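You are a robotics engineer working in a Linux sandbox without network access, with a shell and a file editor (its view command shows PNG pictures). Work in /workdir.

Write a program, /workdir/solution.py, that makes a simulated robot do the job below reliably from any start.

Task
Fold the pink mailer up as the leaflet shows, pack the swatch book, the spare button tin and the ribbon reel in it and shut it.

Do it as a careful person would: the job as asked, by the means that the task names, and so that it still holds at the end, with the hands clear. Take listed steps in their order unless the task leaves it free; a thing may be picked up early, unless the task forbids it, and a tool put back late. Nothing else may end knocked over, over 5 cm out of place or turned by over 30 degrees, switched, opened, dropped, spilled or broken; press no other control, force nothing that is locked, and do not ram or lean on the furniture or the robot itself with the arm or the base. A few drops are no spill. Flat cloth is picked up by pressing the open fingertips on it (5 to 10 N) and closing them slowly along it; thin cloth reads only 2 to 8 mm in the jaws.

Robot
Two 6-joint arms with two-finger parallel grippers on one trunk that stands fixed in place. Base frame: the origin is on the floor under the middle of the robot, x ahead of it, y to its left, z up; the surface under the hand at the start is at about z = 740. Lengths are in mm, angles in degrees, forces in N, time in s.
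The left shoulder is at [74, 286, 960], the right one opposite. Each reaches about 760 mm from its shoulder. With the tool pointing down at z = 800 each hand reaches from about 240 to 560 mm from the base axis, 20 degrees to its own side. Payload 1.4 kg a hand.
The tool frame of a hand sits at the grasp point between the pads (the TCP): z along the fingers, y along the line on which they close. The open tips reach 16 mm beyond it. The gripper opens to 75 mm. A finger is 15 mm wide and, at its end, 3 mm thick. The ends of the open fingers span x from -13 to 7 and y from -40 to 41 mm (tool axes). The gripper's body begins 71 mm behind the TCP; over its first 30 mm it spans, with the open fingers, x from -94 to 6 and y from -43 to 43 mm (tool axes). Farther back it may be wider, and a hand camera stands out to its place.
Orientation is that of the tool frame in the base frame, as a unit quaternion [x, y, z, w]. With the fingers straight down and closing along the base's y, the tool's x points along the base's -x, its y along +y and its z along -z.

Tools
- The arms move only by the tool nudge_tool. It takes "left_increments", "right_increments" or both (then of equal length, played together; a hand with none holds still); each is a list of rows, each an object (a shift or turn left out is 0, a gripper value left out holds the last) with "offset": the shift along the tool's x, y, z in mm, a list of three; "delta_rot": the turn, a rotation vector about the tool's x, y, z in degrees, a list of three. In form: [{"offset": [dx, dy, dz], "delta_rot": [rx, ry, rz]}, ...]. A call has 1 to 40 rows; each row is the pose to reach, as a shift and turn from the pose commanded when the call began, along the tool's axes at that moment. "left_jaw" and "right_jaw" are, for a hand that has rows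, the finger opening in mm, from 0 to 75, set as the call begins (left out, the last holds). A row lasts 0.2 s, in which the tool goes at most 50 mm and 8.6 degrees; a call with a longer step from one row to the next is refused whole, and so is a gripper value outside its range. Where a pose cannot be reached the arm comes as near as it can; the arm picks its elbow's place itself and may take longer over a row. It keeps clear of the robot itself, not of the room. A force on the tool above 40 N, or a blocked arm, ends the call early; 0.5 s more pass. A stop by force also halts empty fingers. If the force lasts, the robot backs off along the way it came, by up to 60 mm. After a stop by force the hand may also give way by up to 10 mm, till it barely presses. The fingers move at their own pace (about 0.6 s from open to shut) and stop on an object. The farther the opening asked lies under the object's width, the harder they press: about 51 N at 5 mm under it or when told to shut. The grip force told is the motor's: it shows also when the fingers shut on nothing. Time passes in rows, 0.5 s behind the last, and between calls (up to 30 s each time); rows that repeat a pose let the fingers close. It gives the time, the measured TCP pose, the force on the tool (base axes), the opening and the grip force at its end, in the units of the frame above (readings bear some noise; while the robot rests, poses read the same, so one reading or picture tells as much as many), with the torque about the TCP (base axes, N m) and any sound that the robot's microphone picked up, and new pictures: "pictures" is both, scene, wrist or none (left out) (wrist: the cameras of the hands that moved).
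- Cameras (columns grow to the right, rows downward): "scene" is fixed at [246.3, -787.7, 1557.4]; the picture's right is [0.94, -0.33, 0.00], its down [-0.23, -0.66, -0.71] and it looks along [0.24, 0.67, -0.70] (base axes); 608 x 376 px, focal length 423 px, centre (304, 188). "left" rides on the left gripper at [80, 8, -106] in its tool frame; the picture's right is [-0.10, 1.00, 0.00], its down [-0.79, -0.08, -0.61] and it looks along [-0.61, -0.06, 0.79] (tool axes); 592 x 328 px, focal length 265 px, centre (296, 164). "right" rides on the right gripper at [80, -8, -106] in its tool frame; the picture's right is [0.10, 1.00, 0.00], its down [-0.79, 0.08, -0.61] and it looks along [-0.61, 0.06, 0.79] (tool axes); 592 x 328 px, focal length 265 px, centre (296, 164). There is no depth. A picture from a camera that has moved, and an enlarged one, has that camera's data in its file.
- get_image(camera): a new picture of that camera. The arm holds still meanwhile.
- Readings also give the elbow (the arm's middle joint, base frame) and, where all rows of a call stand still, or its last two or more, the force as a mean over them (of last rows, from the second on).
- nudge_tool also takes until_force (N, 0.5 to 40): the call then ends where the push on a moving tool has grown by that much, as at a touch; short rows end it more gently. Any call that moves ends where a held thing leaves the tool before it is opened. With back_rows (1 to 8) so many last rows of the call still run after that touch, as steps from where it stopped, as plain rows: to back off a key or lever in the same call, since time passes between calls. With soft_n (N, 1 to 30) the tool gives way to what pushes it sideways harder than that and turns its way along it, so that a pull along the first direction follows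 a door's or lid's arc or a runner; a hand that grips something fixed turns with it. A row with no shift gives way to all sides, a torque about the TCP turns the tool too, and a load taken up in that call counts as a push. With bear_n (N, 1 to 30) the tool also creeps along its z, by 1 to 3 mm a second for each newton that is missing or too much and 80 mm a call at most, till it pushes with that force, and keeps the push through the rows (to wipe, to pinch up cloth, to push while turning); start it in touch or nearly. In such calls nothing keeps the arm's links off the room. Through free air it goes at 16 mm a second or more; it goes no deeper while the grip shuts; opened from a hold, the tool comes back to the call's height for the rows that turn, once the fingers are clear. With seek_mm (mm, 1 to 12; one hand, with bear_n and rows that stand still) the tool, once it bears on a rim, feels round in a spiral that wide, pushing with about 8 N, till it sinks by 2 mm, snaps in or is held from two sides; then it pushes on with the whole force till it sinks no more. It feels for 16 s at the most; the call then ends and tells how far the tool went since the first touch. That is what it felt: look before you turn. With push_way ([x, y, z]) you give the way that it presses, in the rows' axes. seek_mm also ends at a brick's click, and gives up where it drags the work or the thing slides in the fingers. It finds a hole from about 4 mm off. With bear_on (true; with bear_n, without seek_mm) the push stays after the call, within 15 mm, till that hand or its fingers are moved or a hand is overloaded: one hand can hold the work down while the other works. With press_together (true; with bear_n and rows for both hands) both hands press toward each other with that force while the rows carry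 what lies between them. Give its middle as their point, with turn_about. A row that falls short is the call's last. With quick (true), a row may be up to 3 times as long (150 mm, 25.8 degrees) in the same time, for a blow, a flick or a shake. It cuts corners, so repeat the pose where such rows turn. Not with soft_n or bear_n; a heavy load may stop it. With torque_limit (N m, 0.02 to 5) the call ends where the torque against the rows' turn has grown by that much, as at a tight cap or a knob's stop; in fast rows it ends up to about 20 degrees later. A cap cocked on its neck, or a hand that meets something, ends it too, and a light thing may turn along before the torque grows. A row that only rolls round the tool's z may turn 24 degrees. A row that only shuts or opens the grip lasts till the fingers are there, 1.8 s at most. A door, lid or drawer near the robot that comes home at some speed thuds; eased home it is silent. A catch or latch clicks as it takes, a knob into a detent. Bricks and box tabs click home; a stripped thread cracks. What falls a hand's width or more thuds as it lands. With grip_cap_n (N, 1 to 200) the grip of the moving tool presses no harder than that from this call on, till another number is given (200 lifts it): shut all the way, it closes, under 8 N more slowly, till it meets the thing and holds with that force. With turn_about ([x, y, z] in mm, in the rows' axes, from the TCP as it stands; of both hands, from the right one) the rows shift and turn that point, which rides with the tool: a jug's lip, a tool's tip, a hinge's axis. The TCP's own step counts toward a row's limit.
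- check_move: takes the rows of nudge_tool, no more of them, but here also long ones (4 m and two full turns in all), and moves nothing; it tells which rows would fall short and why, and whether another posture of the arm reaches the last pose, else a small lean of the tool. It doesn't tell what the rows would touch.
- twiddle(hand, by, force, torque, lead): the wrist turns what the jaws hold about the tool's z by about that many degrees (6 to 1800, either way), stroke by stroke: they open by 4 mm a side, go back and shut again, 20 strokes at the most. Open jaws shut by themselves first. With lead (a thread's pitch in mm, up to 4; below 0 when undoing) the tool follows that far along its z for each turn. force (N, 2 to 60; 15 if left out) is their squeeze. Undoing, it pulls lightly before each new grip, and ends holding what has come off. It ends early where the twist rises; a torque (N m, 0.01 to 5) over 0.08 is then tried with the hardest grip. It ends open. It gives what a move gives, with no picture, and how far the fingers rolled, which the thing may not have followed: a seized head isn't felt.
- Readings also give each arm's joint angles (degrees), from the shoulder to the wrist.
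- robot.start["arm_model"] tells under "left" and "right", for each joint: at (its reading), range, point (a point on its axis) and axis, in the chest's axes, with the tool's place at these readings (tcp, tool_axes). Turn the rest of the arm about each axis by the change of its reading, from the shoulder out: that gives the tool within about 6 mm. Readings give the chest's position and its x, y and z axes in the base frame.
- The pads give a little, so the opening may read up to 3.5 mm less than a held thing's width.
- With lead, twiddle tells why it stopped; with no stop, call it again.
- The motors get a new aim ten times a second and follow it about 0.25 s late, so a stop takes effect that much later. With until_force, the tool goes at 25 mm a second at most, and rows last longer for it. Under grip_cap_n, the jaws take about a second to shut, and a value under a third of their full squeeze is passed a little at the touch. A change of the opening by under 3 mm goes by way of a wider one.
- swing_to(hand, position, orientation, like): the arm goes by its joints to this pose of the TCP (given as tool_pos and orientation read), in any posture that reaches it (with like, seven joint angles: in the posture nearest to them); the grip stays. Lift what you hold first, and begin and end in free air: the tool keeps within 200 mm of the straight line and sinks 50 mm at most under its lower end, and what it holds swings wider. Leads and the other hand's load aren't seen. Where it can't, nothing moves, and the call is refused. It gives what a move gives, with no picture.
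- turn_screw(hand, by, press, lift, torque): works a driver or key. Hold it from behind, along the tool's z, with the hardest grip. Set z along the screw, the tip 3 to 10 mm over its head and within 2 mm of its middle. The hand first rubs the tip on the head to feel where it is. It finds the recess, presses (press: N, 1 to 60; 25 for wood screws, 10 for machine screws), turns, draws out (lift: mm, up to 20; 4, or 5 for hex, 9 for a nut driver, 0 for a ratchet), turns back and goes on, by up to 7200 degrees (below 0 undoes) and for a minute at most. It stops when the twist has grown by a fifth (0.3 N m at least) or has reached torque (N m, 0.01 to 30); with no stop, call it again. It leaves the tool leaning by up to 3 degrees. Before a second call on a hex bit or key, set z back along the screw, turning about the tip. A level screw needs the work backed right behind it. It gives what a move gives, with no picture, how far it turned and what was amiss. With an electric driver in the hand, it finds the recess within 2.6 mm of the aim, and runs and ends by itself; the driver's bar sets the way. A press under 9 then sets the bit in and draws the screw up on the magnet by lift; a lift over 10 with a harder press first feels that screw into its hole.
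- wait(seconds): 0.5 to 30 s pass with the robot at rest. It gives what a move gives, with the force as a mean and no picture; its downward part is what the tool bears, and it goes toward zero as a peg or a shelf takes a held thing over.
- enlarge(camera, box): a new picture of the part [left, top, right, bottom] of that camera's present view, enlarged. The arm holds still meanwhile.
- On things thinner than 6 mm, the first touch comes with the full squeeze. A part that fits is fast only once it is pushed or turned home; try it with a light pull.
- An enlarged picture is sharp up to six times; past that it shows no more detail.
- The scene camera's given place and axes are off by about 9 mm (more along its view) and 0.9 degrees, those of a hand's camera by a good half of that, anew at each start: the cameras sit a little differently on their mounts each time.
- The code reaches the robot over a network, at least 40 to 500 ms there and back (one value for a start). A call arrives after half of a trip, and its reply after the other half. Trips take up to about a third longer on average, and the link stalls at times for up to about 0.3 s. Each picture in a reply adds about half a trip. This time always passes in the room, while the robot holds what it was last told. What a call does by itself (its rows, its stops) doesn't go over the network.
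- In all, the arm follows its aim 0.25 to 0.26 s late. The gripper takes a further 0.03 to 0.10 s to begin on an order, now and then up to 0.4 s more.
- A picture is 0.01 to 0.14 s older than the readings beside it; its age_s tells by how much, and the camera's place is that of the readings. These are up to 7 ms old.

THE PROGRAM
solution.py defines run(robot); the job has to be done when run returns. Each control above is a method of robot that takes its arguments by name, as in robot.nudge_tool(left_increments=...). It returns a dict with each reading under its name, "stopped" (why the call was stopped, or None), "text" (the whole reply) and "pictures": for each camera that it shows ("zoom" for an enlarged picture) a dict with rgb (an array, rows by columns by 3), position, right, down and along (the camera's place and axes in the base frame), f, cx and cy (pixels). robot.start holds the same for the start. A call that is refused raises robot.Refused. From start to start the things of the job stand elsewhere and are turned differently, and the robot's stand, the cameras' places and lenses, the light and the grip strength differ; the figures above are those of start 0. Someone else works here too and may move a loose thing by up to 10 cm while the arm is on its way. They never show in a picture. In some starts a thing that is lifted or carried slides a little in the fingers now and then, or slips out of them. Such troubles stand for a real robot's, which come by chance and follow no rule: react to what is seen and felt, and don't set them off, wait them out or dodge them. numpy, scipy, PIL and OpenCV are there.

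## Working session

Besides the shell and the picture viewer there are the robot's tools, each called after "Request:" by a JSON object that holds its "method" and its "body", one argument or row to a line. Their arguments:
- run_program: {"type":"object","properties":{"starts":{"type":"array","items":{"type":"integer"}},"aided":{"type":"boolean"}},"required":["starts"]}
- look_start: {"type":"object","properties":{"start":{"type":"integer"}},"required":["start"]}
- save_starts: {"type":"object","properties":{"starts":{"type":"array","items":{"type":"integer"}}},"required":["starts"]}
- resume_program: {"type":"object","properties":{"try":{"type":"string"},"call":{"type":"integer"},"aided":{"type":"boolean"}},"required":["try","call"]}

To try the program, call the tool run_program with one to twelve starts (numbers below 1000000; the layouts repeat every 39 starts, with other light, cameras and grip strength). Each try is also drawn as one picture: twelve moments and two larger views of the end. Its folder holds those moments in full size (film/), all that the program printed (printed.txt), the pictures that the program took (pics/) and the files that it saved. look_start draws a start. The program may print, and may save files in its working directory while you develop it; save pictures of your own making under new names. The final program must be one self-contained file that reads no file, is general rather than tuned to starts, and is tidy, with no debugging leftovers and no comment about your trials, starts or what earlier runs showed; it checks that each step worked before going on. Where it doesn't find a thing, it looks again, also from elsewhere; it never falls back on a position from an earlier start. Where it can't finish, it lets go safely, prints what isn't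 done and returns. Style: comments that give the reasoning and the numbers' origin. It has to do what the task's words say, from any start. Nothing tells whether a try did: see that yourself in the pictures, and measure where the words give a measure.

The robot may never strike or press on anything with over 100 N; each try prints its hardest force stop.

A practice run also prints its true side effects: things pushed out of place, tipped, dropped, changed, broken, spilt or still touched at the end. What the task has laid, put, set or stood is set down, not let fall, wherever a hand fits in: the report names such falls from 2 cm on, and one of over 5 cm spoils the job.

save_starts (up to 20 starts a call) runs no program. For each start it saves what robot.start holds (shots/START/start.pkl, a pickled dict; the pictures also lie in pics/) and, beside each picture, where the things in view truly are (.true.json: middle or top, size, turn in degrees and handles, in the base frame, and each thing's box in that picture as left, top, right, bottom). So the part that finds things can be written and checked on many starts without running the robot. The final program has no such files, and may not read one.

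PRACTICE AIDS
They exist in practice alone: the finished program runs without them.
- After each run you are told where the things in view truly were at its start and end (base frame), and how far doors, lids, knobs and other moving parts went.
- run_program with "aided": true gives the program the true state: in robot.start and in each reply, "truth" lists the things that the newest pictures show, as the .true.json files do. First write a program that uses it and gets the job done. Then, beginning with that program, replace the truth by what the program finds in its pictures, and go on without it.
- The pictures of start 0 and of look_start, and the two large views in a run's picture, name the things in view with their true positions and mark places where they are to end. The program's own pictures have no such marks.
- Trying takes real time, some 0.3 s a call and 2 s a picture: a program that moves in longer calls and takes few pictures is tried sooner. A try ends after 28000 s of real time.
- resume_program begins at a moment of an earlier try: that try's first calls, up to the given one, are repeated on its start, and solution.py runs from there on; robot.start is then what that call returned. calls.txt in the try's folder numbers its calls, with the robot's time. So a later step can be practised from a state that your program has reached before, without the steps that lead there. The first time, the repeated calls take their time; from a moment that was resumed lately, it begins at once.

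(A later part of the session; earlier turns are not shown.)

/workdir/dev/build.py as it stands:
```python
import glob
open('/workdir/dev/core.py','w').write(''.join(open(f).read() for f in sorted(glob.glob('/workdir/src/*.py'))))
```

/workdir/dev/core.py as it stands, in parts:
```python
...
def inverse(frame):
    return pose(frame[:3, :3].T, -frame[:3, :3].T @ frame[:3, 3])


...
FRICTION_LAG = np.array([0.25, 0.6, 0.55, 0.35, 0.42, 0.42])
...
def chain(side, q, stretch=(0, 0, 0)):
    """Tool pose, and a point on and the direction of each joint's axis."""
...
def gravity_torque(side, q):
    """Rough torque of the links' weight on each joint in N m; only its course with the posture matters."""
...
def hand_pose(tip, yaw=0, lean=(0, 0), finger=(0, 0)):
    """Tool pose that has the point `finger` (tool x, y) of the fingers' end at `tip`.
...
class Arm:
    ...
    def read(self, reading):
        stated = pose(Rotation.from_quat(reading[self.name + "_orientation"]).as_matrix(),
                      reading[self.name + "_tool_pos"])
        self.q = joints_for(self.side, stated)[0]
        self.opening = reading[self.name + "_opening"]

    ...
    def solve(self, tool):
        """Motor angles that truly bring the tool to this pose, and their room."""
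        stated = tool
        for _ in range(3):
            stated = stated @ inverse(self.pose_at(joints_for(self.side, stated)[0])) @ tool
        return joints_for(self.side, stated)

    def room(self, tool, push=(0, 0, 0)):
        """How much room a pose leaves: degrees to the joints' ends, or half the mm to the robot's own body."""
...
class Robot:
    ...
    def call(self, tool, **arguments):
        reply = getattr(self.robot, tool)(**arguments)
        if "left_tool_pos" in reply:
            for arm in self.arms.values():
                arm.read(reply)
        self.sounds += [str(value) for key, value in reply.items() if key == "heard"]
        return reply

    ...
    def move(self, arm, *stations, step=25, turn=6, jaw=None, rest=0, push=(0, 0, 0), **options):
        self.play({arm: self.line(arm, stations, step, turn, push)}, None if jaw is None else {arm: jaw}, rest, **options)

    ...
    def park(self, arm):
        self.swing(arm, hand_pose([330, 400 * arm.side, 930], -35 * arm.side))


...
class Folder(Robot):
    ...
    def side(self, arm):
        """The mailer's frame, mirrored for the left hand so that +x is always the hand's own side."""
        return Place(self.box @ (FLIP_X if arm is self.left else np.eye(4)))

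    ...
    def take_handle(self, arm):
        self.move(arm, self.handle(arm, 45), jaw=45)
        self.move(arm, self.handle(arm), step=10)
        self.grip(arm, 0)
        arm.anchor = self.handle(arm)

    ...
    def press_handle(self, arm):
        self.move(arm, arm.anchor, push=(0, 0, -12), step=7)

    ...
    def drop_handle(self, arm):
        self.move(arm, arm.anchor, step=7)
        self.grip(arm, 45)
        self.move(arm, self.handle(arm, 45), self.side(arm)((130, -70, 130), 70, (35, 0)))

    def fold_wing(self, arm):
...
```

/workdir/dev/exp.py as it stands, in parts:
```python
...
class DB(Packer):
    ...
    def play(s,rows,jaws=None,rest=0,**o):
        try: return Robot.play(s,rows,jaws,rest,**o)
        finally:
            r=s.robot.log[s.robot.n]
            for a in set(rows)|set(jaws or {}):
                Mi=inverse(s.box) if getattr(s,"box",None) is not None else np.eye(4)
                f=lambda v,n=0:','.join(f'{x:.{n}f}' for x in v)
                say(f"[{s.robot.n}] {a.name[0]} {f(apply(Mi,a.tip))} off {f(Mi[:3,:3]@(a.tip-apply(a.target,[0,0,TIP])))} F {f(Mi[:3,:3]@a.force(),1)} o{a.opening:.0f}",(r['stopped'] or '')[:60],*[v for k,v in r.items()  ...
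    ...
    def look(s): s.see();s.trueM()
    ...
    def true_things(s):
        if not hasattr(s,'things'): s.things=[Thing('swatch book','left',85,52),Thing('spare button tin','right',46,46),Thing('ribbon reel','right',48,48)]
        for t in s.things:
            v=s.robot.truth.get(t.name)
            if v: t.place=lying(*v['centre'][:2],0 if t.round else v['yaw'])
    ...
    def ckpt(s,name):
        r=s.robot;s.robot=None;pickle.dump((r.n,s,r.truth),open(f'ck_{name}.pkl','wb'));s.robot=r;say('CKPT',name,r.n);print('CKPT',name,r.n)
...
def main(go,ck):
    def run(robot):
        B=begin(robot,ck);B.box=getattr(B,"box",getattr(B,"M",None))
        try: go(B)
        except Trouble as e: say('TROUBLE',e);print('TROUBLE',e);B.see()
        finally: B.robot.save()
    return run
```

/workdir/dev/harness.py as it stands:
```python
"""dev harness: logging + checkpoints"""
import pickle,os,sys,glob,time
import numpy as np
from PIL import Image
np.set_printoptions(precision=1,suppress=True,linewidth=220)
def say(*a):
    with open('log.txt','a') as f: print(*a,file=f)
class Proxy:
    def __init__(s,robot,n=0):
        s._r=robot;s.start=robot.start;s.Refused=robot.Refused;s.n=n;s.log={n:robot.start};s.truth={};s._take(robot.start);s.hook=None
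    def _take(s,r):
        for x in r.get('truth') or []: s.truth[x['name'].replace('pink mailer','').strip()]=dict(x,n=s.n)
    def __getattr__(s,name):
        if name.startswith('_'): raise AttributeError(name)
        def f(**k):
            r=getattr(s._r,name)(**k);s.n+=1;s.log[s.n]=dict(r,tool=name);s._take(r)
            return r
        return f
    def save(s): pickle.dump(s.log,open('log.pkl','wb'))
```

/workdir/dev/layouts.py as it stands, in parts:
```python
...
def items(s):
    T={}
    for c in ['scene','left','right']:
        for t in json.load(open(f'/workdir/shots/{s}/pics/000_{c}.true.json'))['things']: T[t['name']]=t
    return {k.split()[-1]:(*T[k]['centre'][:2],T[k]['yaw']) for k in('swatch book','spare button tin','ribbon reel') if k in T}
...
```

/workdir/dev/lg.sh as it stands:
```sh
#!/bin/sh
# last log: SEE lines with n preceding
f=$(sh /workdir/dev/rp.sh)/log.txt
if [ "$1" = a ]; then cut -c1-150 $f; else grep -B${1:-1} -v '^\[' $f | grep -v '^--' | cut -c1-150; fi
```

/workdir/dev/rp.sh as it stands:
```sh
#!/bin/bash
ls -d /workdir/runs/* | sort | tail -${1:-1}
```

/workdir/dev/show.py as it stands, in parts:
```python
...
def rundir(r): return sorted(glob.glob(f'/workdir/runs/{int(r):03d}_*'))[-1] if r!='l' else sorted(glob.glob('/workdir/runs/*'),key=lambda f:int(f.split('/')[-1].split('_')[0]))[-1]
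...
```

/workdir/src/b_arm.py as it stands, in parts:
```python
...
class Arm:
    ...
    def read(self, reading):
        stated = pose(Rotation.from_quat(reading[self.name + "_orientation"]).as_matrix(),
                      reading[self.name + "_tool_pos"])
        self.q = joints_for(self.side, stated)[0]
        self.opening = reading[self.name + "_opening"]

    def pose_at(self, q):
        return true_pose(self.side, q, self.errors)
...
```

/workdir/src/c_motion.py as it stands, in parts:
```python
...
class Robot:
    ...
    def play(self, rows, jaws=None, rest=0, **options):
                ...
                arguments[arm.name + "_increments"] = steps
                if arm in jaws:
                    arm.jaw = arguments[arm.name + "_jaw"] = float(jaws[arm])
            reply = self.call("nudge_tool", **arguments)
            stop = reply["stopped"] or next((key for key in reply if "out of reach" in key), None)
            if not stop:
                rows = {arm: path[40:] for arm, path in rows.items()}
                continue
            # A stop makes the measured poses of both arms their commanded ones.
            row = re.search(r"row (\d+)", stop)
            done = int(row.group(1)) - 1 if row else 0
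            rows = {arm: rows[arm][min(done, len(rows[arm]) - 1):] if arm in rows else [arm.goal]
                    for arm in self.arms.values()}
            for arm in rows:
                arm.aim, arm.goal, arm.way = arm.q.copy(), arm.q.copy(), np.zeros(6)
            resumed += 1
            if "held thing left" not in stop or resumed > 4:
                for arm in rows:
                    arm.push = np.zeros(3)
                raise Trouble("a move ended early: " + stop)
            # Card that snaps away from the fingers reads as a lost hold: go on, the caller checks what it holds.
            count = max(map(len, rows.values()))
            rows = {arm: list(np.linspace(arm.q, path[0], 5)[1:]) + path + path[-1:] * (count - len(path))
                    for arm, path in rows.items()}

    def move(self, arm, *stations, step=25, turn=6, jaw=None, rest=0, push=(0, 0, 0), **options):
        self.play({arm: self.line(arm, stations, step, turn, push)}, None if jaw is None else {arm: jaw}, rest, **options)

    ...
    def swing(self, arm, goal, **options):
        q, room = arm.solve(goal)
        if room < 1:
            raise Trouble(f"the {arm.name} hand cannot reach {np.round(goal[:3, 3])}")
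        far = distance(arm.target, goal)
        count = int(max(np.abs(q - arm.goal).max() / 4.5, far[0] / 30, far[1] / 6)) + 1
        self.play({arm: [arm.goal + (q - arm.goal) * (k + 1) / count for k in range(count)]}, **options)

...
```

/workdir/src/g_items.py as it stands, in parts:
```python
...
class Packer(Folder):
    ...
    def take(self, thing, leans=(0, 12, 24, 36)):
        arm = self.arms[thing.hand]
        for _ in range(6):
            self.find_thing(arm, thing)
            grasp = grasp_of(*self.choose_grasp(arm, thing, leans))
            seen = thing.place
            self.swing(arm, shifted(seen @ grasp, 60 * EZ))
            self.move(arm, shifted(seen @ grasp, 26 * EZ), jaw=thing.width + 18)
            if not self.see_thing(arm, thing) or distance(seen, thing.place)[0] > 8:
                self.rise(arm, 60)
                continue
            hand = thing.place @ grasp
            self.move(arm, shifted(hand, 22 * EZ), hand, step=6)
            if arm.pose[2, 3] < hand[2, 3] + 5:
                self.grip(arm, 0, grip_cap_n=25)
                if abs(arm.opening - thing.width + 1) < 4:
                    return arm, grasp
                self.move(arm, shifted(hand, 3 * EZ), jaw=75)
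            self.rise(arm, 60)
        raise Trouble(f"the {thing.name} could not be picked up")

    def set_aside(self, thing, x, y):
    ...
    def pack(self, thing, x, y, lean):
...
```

Request:
{"method": "resume_program", "body": {
  "try": "057_start16",
  "call": 307,
  "aided": true
}}

```text
start 16: the program ran to its end; ended at 673 s after 38 calls; force stops 0; side effects: none; picture: runs/058_start16/film.png
truly, at the start (base frame, mm): pink mailer middle [399.0, 109.0, 741.0], turned -14.0 degrees; swatch book middle [300.0, 452.0, 748.0], turned 52.0 degrees; pink mailer inside top [400.0, 113.0, 743.0], turned -14.0 degrees; spare button tin middle [408.0, -145.0, 748.0], turned -2.0 degrees; ribbon reel middle [335.0, -71.0, 748.0], turned -163.0 degrees; pink mailer left front ear middle [264.0, 49.0, 741.0], turned to -0.0 degrees (shut 90.0, open 0.0); pink mailer front wall middle [376.0, 19.0, 741.0], turned to 0.0 degrees (shut 90.0, open 0.0); pink mailer left back ear middle [309.0, 226.0, 741.0], turned to 0.0 degrees (shut 90.0, open 0.0); pink mailer left lid wing middle [338.0, 314.0, 741.0], turned to 0.0 degrees (shut 90.0, open 0.0); pink mailer left outer wall middle [273.0, 141.0, 741.0], turned to -0.0 degrees (shut 90.0, open 0.0); pink mailer left wall top middle [234.0, 151.0, 741.0], turned to 0.0 degrees (shut 90.0, open 0.0); pink mailer back wall middle [421.0, 200.0, 741.0], turned to -0.0 degrees (shut 90.0, open 0.0); pink mailer left inner wall middle [196.0, 161.0, 741.0], turned to 0.0 degrees (shut 90.0, open 0.0); pink mailer lid middle [444.0, 288.0, 741.0], turned to -0.0 degrees (shut 90.0, open 0.0); pink mailer right front ear middle [488.0, -8.0, 741.0], turned to -0.0 degrees (shut 90.0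, open 0.0); pink mailer tuck flap middle [465.0, 373.0, 741.0], turned to -0.0 degrees (shut 90.0, open 0.0)
truly, at the end (base frame, mm): pink mailer middle [375.0, -1.0, 741.0], turned -90.0 degrees; swatch book middle [261.0, 500.0, 748.0], turned 60.0 degrees; pink mailer inside top [379.0, -1.0, 743.0], turned -90.0 degrees; spare button tin middle [287.0, -399.0, 748.0], turned 44.0 degrees; ribbon reel middle [359.0, -421.0, 748.0], turned -163.0 degrees; pink mailer right lid wing middle [442.0, -111.0, 869.0], turned to 0.0 degrees (shut 90.0, open 0.0); leaflet middle [608.0, -271.0, 873.0], turned -91.0 degrees; pink mailer right wall top middle [374.0, -91.0, 815.0], turned to 80.3 degrees (shut 90.0, open 0.0); pink mailer right outer wall middle [374.0, -95.0, 778.0], turned to 89.7 degrees (shut 90.0, open 0.0); pink mailer right front ear middle [343.0, -91.0, 777.0], turned to 89.5 degrees (shut 90.0, open 0.0); pink mailer tuck flap middle [449.0, -1.0, 956.0], turned to -0.6 degrees (shut 90.0, open 0.0); pink mailer lid middle [442.0, -1.0, 869.0], turned to 0.6 degrees (shut 90.0, open 0.0); pink mailer left outer wall middle [375.0, 92.0, 778.0], turned to 89.7 degrees (shut 90.0, open 0.0); pink mailer left wall top middle [375.0, 89.0, 815.0], turned to 82.9 degrees (shut 90.0, open 0.0); pink mailer front wall middle [318.0, -1.0, 778.0], turned to 90.1 degrees (shut 90.0, open 0.0); pink mailer left inner wall middle [375.0, 85.0, 779.0], turned to 96.5 degrees (shut 90.0, open 0.0)
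truly, parts that move: pink mailer left front ear turns from 90 (shut) to 0 (open) degrees: -0 at the start, -10.5 to 171.3 on the way, 89.5 at the end; pink mailer front wall turns from 90 (shut) to 0 (open) degrees: 0 at the start, 0 to 91.6 on the way, 90.1 at the end; pink mailer left back ear turns from 90 (shut) to 0 (open) degrees: 0 at the start, -11.1 to 172 on the way, 89.5 at the end; pink mailer left lid wing turns from 90 (shut) to 0 (open) degrees: 0 at the start, 0 to 4.7 on the way, 1.3 at the end; pink mailer left outer wall turns from 90 (shut) to 0 (open) degrees: -0 at the start, -0 to 90.3 on the way, 89.7 at the end; pink mailer left wall top turns from 90 (shut) to 0 (open) degrees: 0 at the start, 0 to 96.2 on the way, 82.9 at the end; pink mailer back wall turns from 90 (shut) to 0 (open) degrees: -0 at the start, -0 to 92.4 on the way, 84.9 at the end; pink mailer left inner wall turns from 90 (shut) to 0 (open) degrees: 0 at the start, 0 to 109.9 on the way, 96.5 at the end
TROUBLE the swatch book could not be picked up
```

```bash
cd /workdir; sh dev/lg.sh a | head -40
```

```text
[308] r 170,-51,120 off 0,-1,0 F -0.3,0.2,-0.2 o24 
[309] r 398,-43,190 off -2,0,1 F 0.2,-0.2,-0.9 o24 
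[310] l -48,-55,50 off -1,-2,-0 F 0.5,0.3,-0.5 o2 
[311] l -47,-54,50 off -0,-0,0 F 0.2,0.0,-0.3 o45 
[312] l -131,-70,128 off -1,-0,-2 F 0.1,0.1,2.1 o45 
[313] l -399,-46,190 off 1,-1,2 F 0.3,-0.1,-2.5 o45 
   SEE 314: box 375 -1 741 -90.0 0
[315] l -503,-119,67 off -2,-3,5 F 1.0,0.7,-2.6 o45 
[316] l -503,-118,33 off -2,-2,5 F 0.8,0.7,-3.2 o70 
[318] l -504,-118,7 off -3,-3,5 F 1.0,0.7,-3.2 o70 
[319] l -503,-118,62 off -2,-2,4 F 0.7,0.7,-2.4 o70 
[320] l -504,-117,65 off -4,-2,3 F 0.8,0.7,-2.4 o70 
[321] l -505,-117,33 off -4,-2,5 F 0.9,0.7,-3.4 o70 
[323] l -504,-118,7 off -3,-2,6 F 1.0,0.7,-3.5 o70 
[324] l -504,-118,64 off -3,-2,5 F 0.8,0.7,-3.4 o70 
[325] l -503,-118,66 off -2,-3,5 F 0.8,0.7,-3.0 o70 
[326] l -504,-118,33 off -3,-2,5 F 1.0,0.6,-2.8 o70 
[328] l -503,-117,7 off -2,-2,5 F 1.0,0.6,-3.0 o70 
[329] l -504,-117,63 off -3,-2,4 F 0.8,0.6,-2.8 o70 
[330] l -504,-118,65 off -3,-3,4 F 0.9,0.7,-2.4 o70 
[331] l -503,-118,32 off -2,-3,5 F 1.0,0.6,-2.2 o70 
[333] l -504,-118,8 off -3,-3,6 F 1.1,0.6,-3.4 o70 
[334] l -504,-118,64 off -3,-2,5 F 0.9,0.7,-3.4 o70 
[335] l -505,-117,66 off -4,-2,4 F 0.9,0.7,-2.7 o70 
[336] l -503,-118,34 off -3,-2,6 F 1.0,0.6,-3.3 o70 
[338] l -504,-118,7 off -3,-2,6 F 1.0,0.7,-3.7 o70 
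[339] l -504,-117,63 off -3,-2,4 F 0.8,0.7,-3.2 o70 
[340] l -504,-117,65 off -3,-2,4 F 0.8,0.7,-2.9 o70 
[341] l -506,-117,33 off -5,-1,5 F 1.0,0.7,-3.7 o70 
[343] l -504,-117,7 off -3,-2,5 F 0.9,0.7,-3.3 o70 
[344] l -504,-117,62 off -3,-2,4 F 0.8,0.7,-2.5 o70 
TROUBLE the swatch book could not be picked up
   SEE 345: box 375 -1 741 -90.0 0 tuck=-1
```

```bash
cd /workdir; python3 - <<'E'
s=open('dev/exp.py').read()
s=s.replace("""                Mi=inverse(s.box) if""","""                s.robot.stops.append((s.robot.n,a.side,a.goal.copy(),a.aim.copy(),a.q.copy(),a.way.copy(),a.push.copy(),a.opening))
                Mi=inverse(s.box) if""")
open('dev/exp.py','w').write(s)
s=open('dev/harness.py').read()
s=s.replace("s.hook=None","s.hook=None;s.stops=[]").replace("def save(s): pickle.dump(s.log,open('log.pkl','wb'))","def save(s): pickle.dump(s.log,open('log.pkl','wb'));pickle.dump(s.stops,open('stops.pkl','wb'))")
open('dev/harness.py','w').write(s)
E
cat > solution.py <<'E'
import sys
sys.path.insert(0,'/workdir/dev')
from exp import *
def go(B):
    right=B.right;left=B.left
    B.move(right,B.side(right)((170,-50,120),0,(20,-18)));B.park(right)
    B.drop_handle(left);B.park(left)
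    rng=np.random.default_rng(0)
    for i in range(30):
        rows={}
        for a in (left,right):
            while 1:
                T=hand_pose([rng.uniform(240,470),a.side*rng.uniform(300,520),rng.uniform(850,960)],rng.uniform(-100,100),rng.uniform(-35,35,2))
                if a.room(T)>6: break
            q=a.solve(T)[0];rows[a]=q
        n=int(max(abs(q-a.goal).max() for a,q in rows.items())/3)+1
        B.play({a:[a.goal+(q-a.goal)*(k+1)/n for k in range(n)] for a,q in rows.items()})
run=main(go,(57,'tray'))
E
```

```text
(no output)
```

Request:
{"method": "resume_program", "body": {
  "try": "057_start16",
  "call": 307
}}

```text
start 16: the program ran to its end; ended at 840 s after 43 calls; force stops 0; side effects: none; picture: runs/059_start16/film.png
truly, at the start (base frame, mm): pink mailer middle [399.0, 109.0, 741.0], turned -14.0 degrees; swatch book middle [300.0, 452.0, 748.0], turned 52.0 degrees; pink mailer inside top [400.0, 113.0, 743.0], turned -14.0 degrees; spare button tin middle [408.0, -145.0, 748.0], turned -2.0 degrees; ribbon reel middle [335.0, -71.0, 748.0], turned -163.0 degrees; pink mailer left front ear middle [264.0, 49.0, 741.0], turned to -0.0 degrees (shut 90.0, open 0.0); pink mailer front wall middle [376.0, 19.0, 741.0], turned to 0.0 degrees (shut 90.0, open 0.0); pink mailer left back ear middle [309.0, 226.0, 741.0], turned to 0.0 degrees (shut 90.0, open 0.0); pink mailer left lid wing middle [338.0, 314.0, 741.0], turned to 0.0 degrees (shut 90.0, open 0.0); pink mailer left outer wall middle [273.0, 141.0, 741.0], turned to -0.0 degrees (shut 90.0, open 0.0); pink mailer left wall top middle [234.0, 151.0, 741.0], turned to 0.0 degrees (shut 90.0, open 0.0); pink mailer back wall middle [421.0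, 200.0, 741.0], turned to -0.0 degrees (shut 90.0, open 0.0); pink mailer left inner wall middle [196.0, 161.0, 741.0], turned to 0.0 degrees (shut 90.0, open 0.0); pink mailer lid middle [444.0, 288.0, 741.0], turned to -0.0 degrees (shut 90.0, open 0.0); pink mailer right front ear middle [488.0, -8.0, 741.0], turned to -0.0 degrees (shut 90.0, open 0.0); pink mailer tuck flap middle [465.0, 373.0, 741.0], turned to -0.0 degrees (shut 90.0, open 0.0)
truly, at the end (base frame, mm): pink mailer middle [375.0, -1.0, 741.0], turned -90.0 degrees; swatch book middle [261.0, 500.0, 748.0], turned 60.0 degrees; pink mailer inside top [379.0, -1.0, 743.0], turned -90.0 degrees; spare button tin middle [287.0, -399.0, 748.0], turned 44.0 degrees; ribbon reel middle [359.0, -421.0, 748.0], turned -163.0 degrees; pink mailer left lid wing middle [442.0, 108.0, 869.0], turned to 1.3 degrees (shut 90.0, open 0.0); pink mailer left wall top middle [375.0, 89.0, 815.0], turned to 82.9 degrees (shut 90.0, open 0.0); pink mailer left outer wall middle [375.0, 92.0, 778.0], turned to 89.7 degrees (shut 90.0, open 0.0); pink mailer left inner wall middle [375.0, 85.0, 779.0], turned to 96.5 degrees (shut 90.0, open 0.0); pink mailer right lid wing middle [442.0, -111.0, 869.0], turned to 0.0 degrees (shut 90.0, open 0.0); pink mailer right wall top middle [374.0, -91.0, 815.0], turned to 80.3 degrees (shut 90.0, open 0.0); pink mailer right outer wall middle [374.0, -95.0, 778.0], turned to 89.7 degrees (shut 90.0, open 0.0); leaflet middle [608.0, -271.0, 873.0], turned -91.0 degrees; pink mailer right inner wall middle [374.0, -88.0, 780.0], turned to 99.1 degrees (shut 90.0, open 0.0); pink mailer right back ear middle [409.0, -91.0, 779.0], turned to 89.5 degrees (shut 90.0, open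 0.0)
truly, parts that move: pink mailer left front ear turns from 90 (shut) to 0 (open) degrees: -0 at the start, -0 to -0 on the way, -0 at the end; pink mailer front wall turns from 90 (shut) to 0 (open) degrees: 0 at the start, 0 to 90.1 on the way, 90.1 at the end; pink mailer left back ear turns from 90 (shut) to 0 (open) degrees: 0 at the start, 0 to 89.5 on the way, 89.5 at the end; pink mailer left lid wing turns from 90 (shut) to 0 (open) degrees: 0 at the start, 0 to 1.3 on the way, 1.3 at the end; pink mailer left outer wall turns from 90 (shut) to 0 (open) degrees: -0 at the start, -0 to 89.7 on the way, 89.7 at the end; pink mailer left wall top turns from 90 (shut) to 0 (open) degrees: 0 at the start, 0 to 82.9 on the way, 82.9 at the end; pink mailer back wall turns from 90 (shut) to 0 (open) degrees: -0 at the start, -0 to 84.9 on the way, 84.9 at the end; pink mailer left inner wall turns from 90 (shut) to 0 (open) degrees: 0 at the start, 0 to 96.5 on the way, 96.5 at the end
```

```bash
cd /workdir/dev; cat > t3.py <<'E'
from exp import *
import show
np.set_printoptions(precision=2)
S=pickle.load(open(show.rundir('l')+'/stops.pkl','rb'))
for sd in(1,-1):
    R=[s for s in S if s[1]==sd][-30:];E=np.array([s[3]-s[4] for s in R]);Wy=np.array([s[5] for s in R]);L=np.array([np.r_[0,gravity_torque(sd,s[4]),0] for s in R]);Q=np.array([s[4] for s in R])
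    for j in range(6):
        A=np.c_[Wy[:,j],L[:,j],np.ones(len(R)),Wy[:,j]*(abs(L[:,j])-abs(L[:,j]).mean())];c=np.linalg.lstsq(A,E[:,j],rcond=None)[0]
        print(sd,j,c,'res',(E[:,j]-A@c).std().round(2),'now',(E[:,j]-FRICTION_LAG[j]*Wy[:,j]).mean().round(2),(E[:,j]-FRICTION_LAG[j]*Wy[:,j]).std().round(2),'load',L[:,j].min().round(1),L[:,j].max().round(1))
E
python3 t3.py
```

```text
1 0 [ 0.22  0.   -0.25  0.  ] res 0.18 now -0.24 0.18 load 0.0 0.0
1 1 [ 0.58 -0.01  0.59  0.07] res 0.28 now 0.59 0.31 load 2.2 10.7
1 2 [ 0.52  0.23 -1.17 -0.02] res 0.23 now 0.01 0.25 load 3.8 5.8
1 3 [ 0.36 -0.16 -0.44  0.22] res 0.28 now -0.48 0.3 load -0.7 0.8
1 4 [ 0.49  0.5  -0.82  1.07] res 0.15 now -0.84 0.16 load -0.3 0.4
1 5 [ 0.45  0.   -0.2   0.  ] res 0.28 now -0.2 0.29 load 0.0 0.0
-1 0 [ 0.25  0.   -0.02  0.  ] res 0.16 now -0.02 0.16 load 0.0 0.0
-1 1 [ 0.62 -0.01  0.24  0.05] res 0.18 now 0.23 0.19 load 2.1 11.2
-1 2 [ 0.46 -0.3   1.53 -0.  ] res 0.26 now 0.03 0.3 load 3.6 5.8
-1 3 [ 0.4   0.22 -0.07  0.29] res 0.25 now -0.05 0.27 load -0.8 1.0
-1 4 [ 0.52 -0.15 -0.04  0.19] res 0.14 now -0.06 0.19 load -0.3 0.5
-1 5 [0.46 0.   0.   0.  ] res 0.16 now 0.0 0.17 load 0.0 0.0
```

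```bash
cd /workdir; cat > solution.py <<'E'
import sys
sys.path.insert(0,'/workdir/dev')
from exp import *
def go(B):
    right=B.right;left=B.left
    B.move(right,B.side(right)((170,-50,120),0,(20,-18)));B.park(right)
    B.drop_handle(left);B.park(left)
    for a in (left,right):
        r0=B.robot.log[B.robot.n]
        T=chain(a.side,a.aim)[0];q0=a.q.copy()
        r=B.call('swing_to',hand=a.name,position=T[:3,3].tolist(),orientation=Rotation.from_matrix(T[:3,:3]).as_quat().tolist(),like=list(r0[a.name+'_joint angles']))
        say(r['text'][:300],r0['time_s'],r['time_s']);say((a.aim-q0).round(2).tolist(),(a.aim-a.q).round(2).tolist(),a.way)
    rng=np.random.default_rng(0)
    for i in range(30):
        rows={}
        for a in (left,right):
            while 1:
                T=hand_pose([rng.uniform(240,470),a.side*rng.uniform(300,520),rng.uniform(850,960)],rng.uniform(-100,100),rng.uniform(-35,35,2))
                if a.room(T)>6: break
            q=a.solve(T)[0];rows[a]=q
        n=int(max(abs(q-a.goal).max() for a,q in rows.items())/3)+1
        B.play({a:[a.goal+(q-a.goal)*(k+1)/n for k in range(n)] for a,q in rows.items()})
run=main(go,(57,'tray'))
E
```

```text
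(no output)
```

Request:
{"method": "resume_program", "body": {
  "try": "057_start16",
  "call": 307
}}

```text
start 16: the program ran to its end; ended at 841 s after 45 calls; force stops 0; side effects: none; picture: runs/060_start16/film.png
truly, at the start (base frame, mm): pink mailer middle [399.0, 109.0, 741.0], turned -14.0 degrees; swatch book middle [300.0, 452.0, 748.0], turned 52.0 degrees; pink mailer inside top [400.0, 113.0, 743.0], turned -14.0 degrees; spare button tin middle [408.0, -145.0, 748.0], turned -2.0 degrees; ribbon reel middle [335.0, -71.0, 748.0], turned -163.0 degrees; pink mailer left front ear middle [264.0, 49.0, 741.0], turned to -0.0 degrees (shut 90.0, open 0.0); pink mailer front wall middle [376.0, 19.0, 741.0], turned to 0.0 degrees (shut 90.0, open 0.0); pink mailer left back ear middle [309.0, 226.0, 741.0], turned to 0.0 degrees (shut 90.0, open 0.0); pink mailer left lid wing middle [338.0, 314.0, 741.0], turned to 0.0 degrees (shut 90.0, open 0.0); pink mailer left outer wall middle [273.0, 141.0, 741.0], turned to -0.0 degrees (shut 90.0, open 0.0); pink mailer left wall top middle [234.0, 151.0, 741.0], turned to 0.0 degrees (shut 90.0, open 0.0); pink mailer back wall middle [421.0, 200.0, 741.0], turned to -0.0 degrees (shut 90.0, open 0.0); pink mailer left inner wall middle [196.0, 161.0, 741.0], turned to 0.0 degrees (shut 90.0, open 0.0); pink mailer lid middle [444.0, 288.0, 741.0], turned to -0.0 degrees (shut 90.0, open 0.0); pink mailer right front ear middle [488.0, -8.0, 741.0], turned to -0.0 degrees (shut 90.0, open 0.0); pink mailer tuck flap middle [465.0, 373.0, 741.0], turned to -0.0 degrees (shut 90.0, open 0.0)
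truly, at the end (base frame, mm): pink mailer middle [375.0, -1.0, 741.0], turned -90.0 degrees; swatch book middle [261.0, 500.0, 748.0], turned 60.0 degrees; pink mailer inside top [379.0, -1.0, 743.0], turned -90.0 degrees; spare button tin middle [287.0, -399.0, 748.0], turned 44.0 degrees; ribbon reel middle [359.0, -421.0, 748.0], turned -163.0 degrees; pink mailer left lid wing middle [442.0, 108.0, 869.0], turned to 1.3 degrees (shut 90.0, open 0.0); pink mailer left wall top middle [375.0, 89.0, 815.0], turned to 82.9 degrees (shut 90.0, open 0.0); pink mailer left outer wall middle [375.0, 92.0, 778.0], turned to 89.7 degrees (shut 90.0, open 0.0); pink mailer left inner wall middle [375.0, 85.0, 779.0], turned to 96.5 degrees (shut 90.0, open 0.0); pink mailer right lid wing middle [442.0, -111.0, 869.0], turned to 0.0 degrees (shut 90.0, open 0.0); pink mailer right wall top middle [374.0, -91.0, 815.0], turned to 80.3 degrees (shut 90.0, open 0.0); pink mailer right outer wall middle [374.0, -95.0, 778.0], turned to 89.7 degrees (shut 90.0, open 0.0); leaflet middle [608.0, -271.0, 873.0], turned -91.0 degrees; pink mailer right inner wall middle [374.0, -88.0, 780.0], turned to 99.1 degrees (shut 90.0, open 0.0); pink mailer right back ear middle [409.0, -91.0, 779.0], turned to 89.5 degrees (shut 90.0, open 0.0)
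truly, parts that move: pink mailer left front ear turns from 90 (shut) to 0 (open) degrees: -0 at the start, -0 to -0 on the way, -0 at the end; pink mailer front wall turns from 90 (shut) to 0 (open) degrees: 0 at the start, 0 to 90.1 on the way, 90.1 at the end; pink mailer left back ear turns from 90 (shut) to 0 (open) degrees: 0 at the start, 0 to 89.5 on the way, 89.5 at the end; pink mailer left lid wing turns from 90 (shut) to 0 (open) degrees: 0 at the start, 0 to 1.3 on the way, 1.3 at the end; pink mailer left outer wall turns from 90 (shut) to 0 (open) degrees: -0 at the start, -0 to 89.7 on the way, 89.7 at the end; pink mailer left wall top turns from 90 (shut) to 0 (open) degrees: 0 at the start, 0 to 82.9 on the way, 82.9 at the end; pink mailer back wall turns from 90 (shut) to 0 (open) degrees: -0 at the start, -0 to 84.9 on the way, 84.9 at the end; pink mailer left inner wall turns from 90 (shut) to 0 (open) degrees: 0 at the start, 0 to 96.5 on the way, 96.5 at the end
```

```bash
cd /workdir/dev; python3 t3.py; grep -v '^\[[0-9]*\] [lr] ' $(sh rp.sh)/log.txt | cut -c1-300
```

```text
1 0 [ 0.23  0.   -0.03  0.  ] res 0.11 now -0.03 0.11 load 0.0 0.0
1 1 [ 0.59 -0.03  0.16  0.06] res 0.18 now 0.03 0.23 load 2.3 10.8
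1 2 [ 0.51 -0.06  0.11  0.09] res 0.2 now -0.18 0.21 load 3.8 5.8
1 3 [ 0.3  -0.02  0.03 -0.11] res 0.19 now 0.03 0.2 load -0.7 0.8
1 4 [ 0.4  -0.18  0.03  0.8 ] res 0.13 now -0.0 0.17 load -0.3 0.4
1 5 [ 0.35  0.   -0.    0.  ] res 0.19 now -0.0 0.2 load 0.0 0.0
-1 0 [ 0.27  0.   -0.03  0.  ] res 0.11 now -0.03 0.11 load 0.0 0.0
-1 1 [ 0.65 -0.01 -0.11  0.08] res 0.14 now -0.09 0.19 load 2.1 11.2
-1 2 [ 0.47 -0.1   0.52  0.19] res 0.18 now 0.0 0.22 load 3.6 5.8
-1 3 [ 0.42  0.01 -0.    0.24] res 0.19 now -0.01 0.21 load -0.8 1.0
-1 4 [ 0.48 -0.49 -0.01  0.1 ] res 0.13 now -0.03 0.2 load -0.3 0.5
-1 5 [ 0.42  0.   -0.02  0.  ] res 0.19 now -0.02 0.19 load 0.0 0.0
time_s: 637.3
left_tool_pos: [329.5, 400.8, 945.7]
left_orientation: [0.307, 0.951, -0.012, -0.015]
left_wrist_force: [-1.1, -0.7, -0.4]
left_wrist_torque: [0.0, 0.01, 0.02]
left_opening: 44.9
left_grasp_force: 0.0
left_joint angles: [-14.0, 11.6, 0.0, 99.9, 70.6, 89.7, -49.8]
left_elbow: [130.9, 31 636.4 637.3
[-0.66, 0.98, -0.7, 0.19, -0.46, -0.7] [-0.43, 0.46, -0.55, 0.1, -0.36, -0.58] [-1.  1. -1.  1.  1. -1.]
time_s: 638.2
left_tool_pos: [329.5, 400.8, 945.7]
left_orientation: [0.307, 0.951, -0.012, -0.015]
left_wrist_force: [-0.7, -1.1, 0.6]
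left_wrist_torque: [0.02, -0.01, -0.01]
left_opening: 44.9
left_grasp_force: 0.0
left_joint angles: [-14.0, 11.6, 0.0, 99.8, 70.7, 89.7, -49.8]
left_elbow: [130.9,  637.3 638.2
[-0.52, 1.0, -0.73, 0.57, 0.27, -0.56] [-0.16, 0.86, -0.83, 0.64, 0.32, -0.35] [-1.  1. -1.  1.  1. -1.]
```

```bash
cd /workdir; python3 - <<'E'
s=open('src/b_arm.py').read()
s=s.replace("""        self.opening = reading[self.name + "_opening"]
""","""        self.opening = reading[self.name + "_opening"]
        self.joints = list(reading[self.name + "_joint angles"])
""")
open('src/b_arm.py','w').write(s)
s=open('src/c_motion.py').read()
s=s.replace("""                arm.aim, arm.goal, arm.way = arm.q.copy(), arm.q.copy(), np.zeros(6)
""","""                self.take_stock(arm)
""").replace("            # A stop makes the measured poses of both arms their commanded ones.\n","")
s=s.replace("""    def move(self, arm,""",'''    def take_stock(self, arm):
        """A stop changes the commanded poses of both arms by an unknown amount. An absolute order makes it known."""
        arm.aim, arm.goal, arm.way = arm.q.copy(), arm.q.copy(), np.zeros(6)
        tool = chain(arm.side, arm.aim)[0]
        self.call("swing_to", hand=arm.name, position=tool[:3, 3].tolist(), like=arm.joints,
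                  orientation=Rotation.from_matrix(tool[:3, :3]).as_quat().tolist())

    def move(self, arm,''',1)
open('src/c_motion.py','w').write(s)
s=open('src/g_items.py').read()
s=s.replace("hand[2, 3] + 5","hand[2, 3] + 7")
open('src/g_items.py','w').write(s)
E
python3 dev/build.py; cat > solution.py <<'E'
import sys
sys.path.insert(0,'/workdir/dev')
from exp import *
def go(B):
    right=B.right;left=B.left
    B.move(right,B.side(right)((170,-50,120),0,(20,-18)));B.park(right)
    B.drop_handle(left);B.park(left);B.take_stock(left);B.take_stock(right);B.look();B.true_things()
    book,tin,reel=B.things
    B.set_aside(book,340,450)
    B.pack(book,-34,0,20);B.pack(reel,33,24,30);B.pack(tin,33,-26,14)
    B.look();B.ckpt('packed')
    B.swing(left,B.side(left)((130,-70,130),90,(33,0)));B.take_handle(left);B.press_handle(left)
    B.swing(right,B.side(right)((220,-20,150),45,(45,0)))
    B.fold_wing(right)
run=main(go,(57,'tray'))
E
```

```text
(no output)
```

Request:
{"method": "resume_program", "body": {
  "try": "057_start16",
  "call": 307,
  "aided": true
}}

```text
start 16: the program ran to its end; ended at 770 s after 75 calls; force stops 0; side effects: mailer front is still touched; picture: runs/061_start16/film.png
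truly, at the start (base frame, mm): pink mailer middle [399.0, 109.0, 741.0], turned -14.0 degrees; swatch book middle [300.0, 452.0, 748.0], turned 52.0 degrees; pink mailer inside top [400.0, 113.0, 743.0], turned -14.0 degrees; spare button tin middle [408.0, -145.0, 748.0], turned -2.0 degrees; ribbon reel middle [335.0, -71.0, 748.0], turned -163.0 degrees; pink mailer left front ear middle [264.0, 49.0, 741.0], turned to -0.0 degrees (shut 90.0, open 0.0); pink mailer front wall middle [376.0, 19.0, 741.0], turned to 0.0 degrees (shut 90.0, open 0.0); pink mailer left back ear middle [309.0, 226.0, 741.0], turned to 0.0 degrees (shut 90.0, open 0.0); pink mailer left lid wing middle [338.0, 314.0, 741.0], turned to 0.0 degrees (shut 90.0, open 0.0); pink mailer left outer wall middle [273.0, 141.0, 741.0], turned to -0.0 degrees (shut 90.0, open 0.0); pink mailer left wall top middle [234.0, 151.0, 741.0], turned to 0.0 degrees (shut 90.0, open 0.0); pink mailer back wall middle [421.0, 200.0, 741.0], turned to -0.0 degrees (shut 90.0, open 0.0); pink mailer left inner wall middle [196.0, 161.0, 741.0], turned to 0.0 degrees (shut 90.0, open 0.0); pink mailer lid middle [444.0, 288.0, 741.0], turned to -0.0 degrees (shut 90.0, open 0.0); pink mailer right front ear middle [488.0, -8.0, 741.0], turned to -0.0 degrees (shut 90.0, open 0.0); pink mailer tuck flap middle [465.0, 373.0, 741.0], turned to -0.0 degrees (shut 90.0, open 0.0)
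truly, at the end (base frame, mm): pink mailer middle [376.0, -6.0, 742.0], turned -89.0 degrees; swatch book middle [375.0, 27.0, 751.0], turned 2.0 degrees; pink mailer inside top [380.0, -6.0, 743.0], turned -89.0 degrees; spare button tin middle [349.0, -36.0, 751.0], turned -16.0 degrees; ribbon reel middle [400.0, -37.0, 751.0], turned -162.0 degrees; pink mailer front wall middle [319.0, -7.0, 778.0], turned to 90.1 degrees (shut 90.0, open 0.0); pink mailer left wall top middle [374.0, 84.0, 815.0], turned to 82.9 degrees (shut 90.0, open 0.0); pink mailer left inner wall middle [374.0, 80.0, 779.0], turned to 96.5 degrees (shut 90.0, open 0.0); pink mailer left outer wall middle [374.0, 87.0, 778.0], turned to 89.6 degrees (shut 90.0, open 0.0); pink mailer left back ear middle [410.0, 84.0, 779.0], turned to 89.5 degrees (shut 90.0, open 0.0); pink mailer right lid wing middle [423.0, -86.0, 872.0], turned to 93.2 degrees (shut 90.0, open 0.0); pink mailer right wall top middle [377.0, -96.0, 815.0], turned to 80.3 degrees (shut 90.0, open 0.0); pink mailer back wall middle [437.0, -5.0, 778.0], turned to 83.3 degrees (shut 90.0, open 0.0); pink mailer right outer wall middle [377.0, -100.0, 778.0], turned to 89.7 degrees (shut 90.0, open 0.0); pink mailer right back ear middle [413.0, -96.0, 779.0], turned to 89.5 degrees (shut 90.0, open 0.0); pink mailer left lid wing middle [446.0, 104.0, 868.0], turned to 1.2 degrees (shut 90.0, open 0.0)
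truly, parts that move: pink mailer left front ear turns from 90 (shut) to 0 (open) degrees: -0 at the start, -0 to 89.5 on the way, 89.5 at the end; pink mailer front wall turns from 90 (shut) to 0 (open) degrees: 0 at the start, 0 to 90.4 on the way, 90.1 at the end; pink mailer left back ear turns from 90 (shut) to 0 (open) degrees: 0 at the start, 0 to 89.6 on the way, 89.5 at the end; pink mailer left lid wing turns from 90 (shut) to 0 (open) degrees: 0 at the start, 0 to 1.3 on the way, 1.2 at the end; pink mailer left outer wall turns from 90 (shut) to 0 (open) degrees: -0 at the start, -0 to 89.7 on the way, 89.6 at the end; pink mailer left wall top turns from 90 (shut) to 0 (open) degrees: 0 at the start, 0 to 82.9 on the way, 82.9 at the end; pink mailer back wall turns from 90 (shut) to 0 (open) degrees: -0 at the start, -0 to 90.6 on the way, 83.3 at the end; pink mailer left inner wall turns from 90 (shut) to 0 (open) degrees: 0 at the start, 0 to 96.5 on the way, 96.5 at the end
CKPT packed 369
```

```bash
cd /workdir; sh dev/lg.sh 1; python3 dev/show.py -s .6 -c 4 l
```

```text
[313] l -399,-45,190 off 1,-1,2 F 0.2,-0.1,-2.1 o45 
   SEE 316: box 375 -1 741 -90.0 0
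[339] l -401,-46,187 off 1,-0,-1 F 0.1,0.1,1.1 o60 
   SEE 340: box 375 5 741 -92.0 0
[353] r 398,-42,187 off -0,1,-1 F -0.1,-0.0,0.7 o56 
   SEE 354: box 377 -6 741 -89.0 0
[367] r 398,-43,187 off -1,0,-2 F -0.2,0.0,0.6 o54 
   SEE 368: box 376 -6 741 -89.0 0
   SEE 369: box 376 -6 741 -89.0 0 tuck=-1
CKPT packed 369
[377] r 124,24,131 off -2,-9,-2 F -2.2,-0.3,-0.5 o0 
   SEE 378: box 376 -6 742 -89.0 1 back=91 Rwing=36
[379] r 37,69,134 off 9,6,0 F -1.2,1.7,-0.1 o0 
   SEE 380: box 376 -6 742 -89.0 0 back=83 lid=-6 Rwing=172
[381] r 158,-1,138 off -2,-1,-2 F 1.4,-0.9,1.5 o0 
   SEE 382: box 376 -6 742 -89.0 0 lid=-1 Rwing=93
['316 zoom', '319 left', '329 left', '340 zoom', '343 right', '354 zoom', '357 right', '368 zoom', '369 zoom', '378 zoom', '380 zoom', '382 zoom']
```

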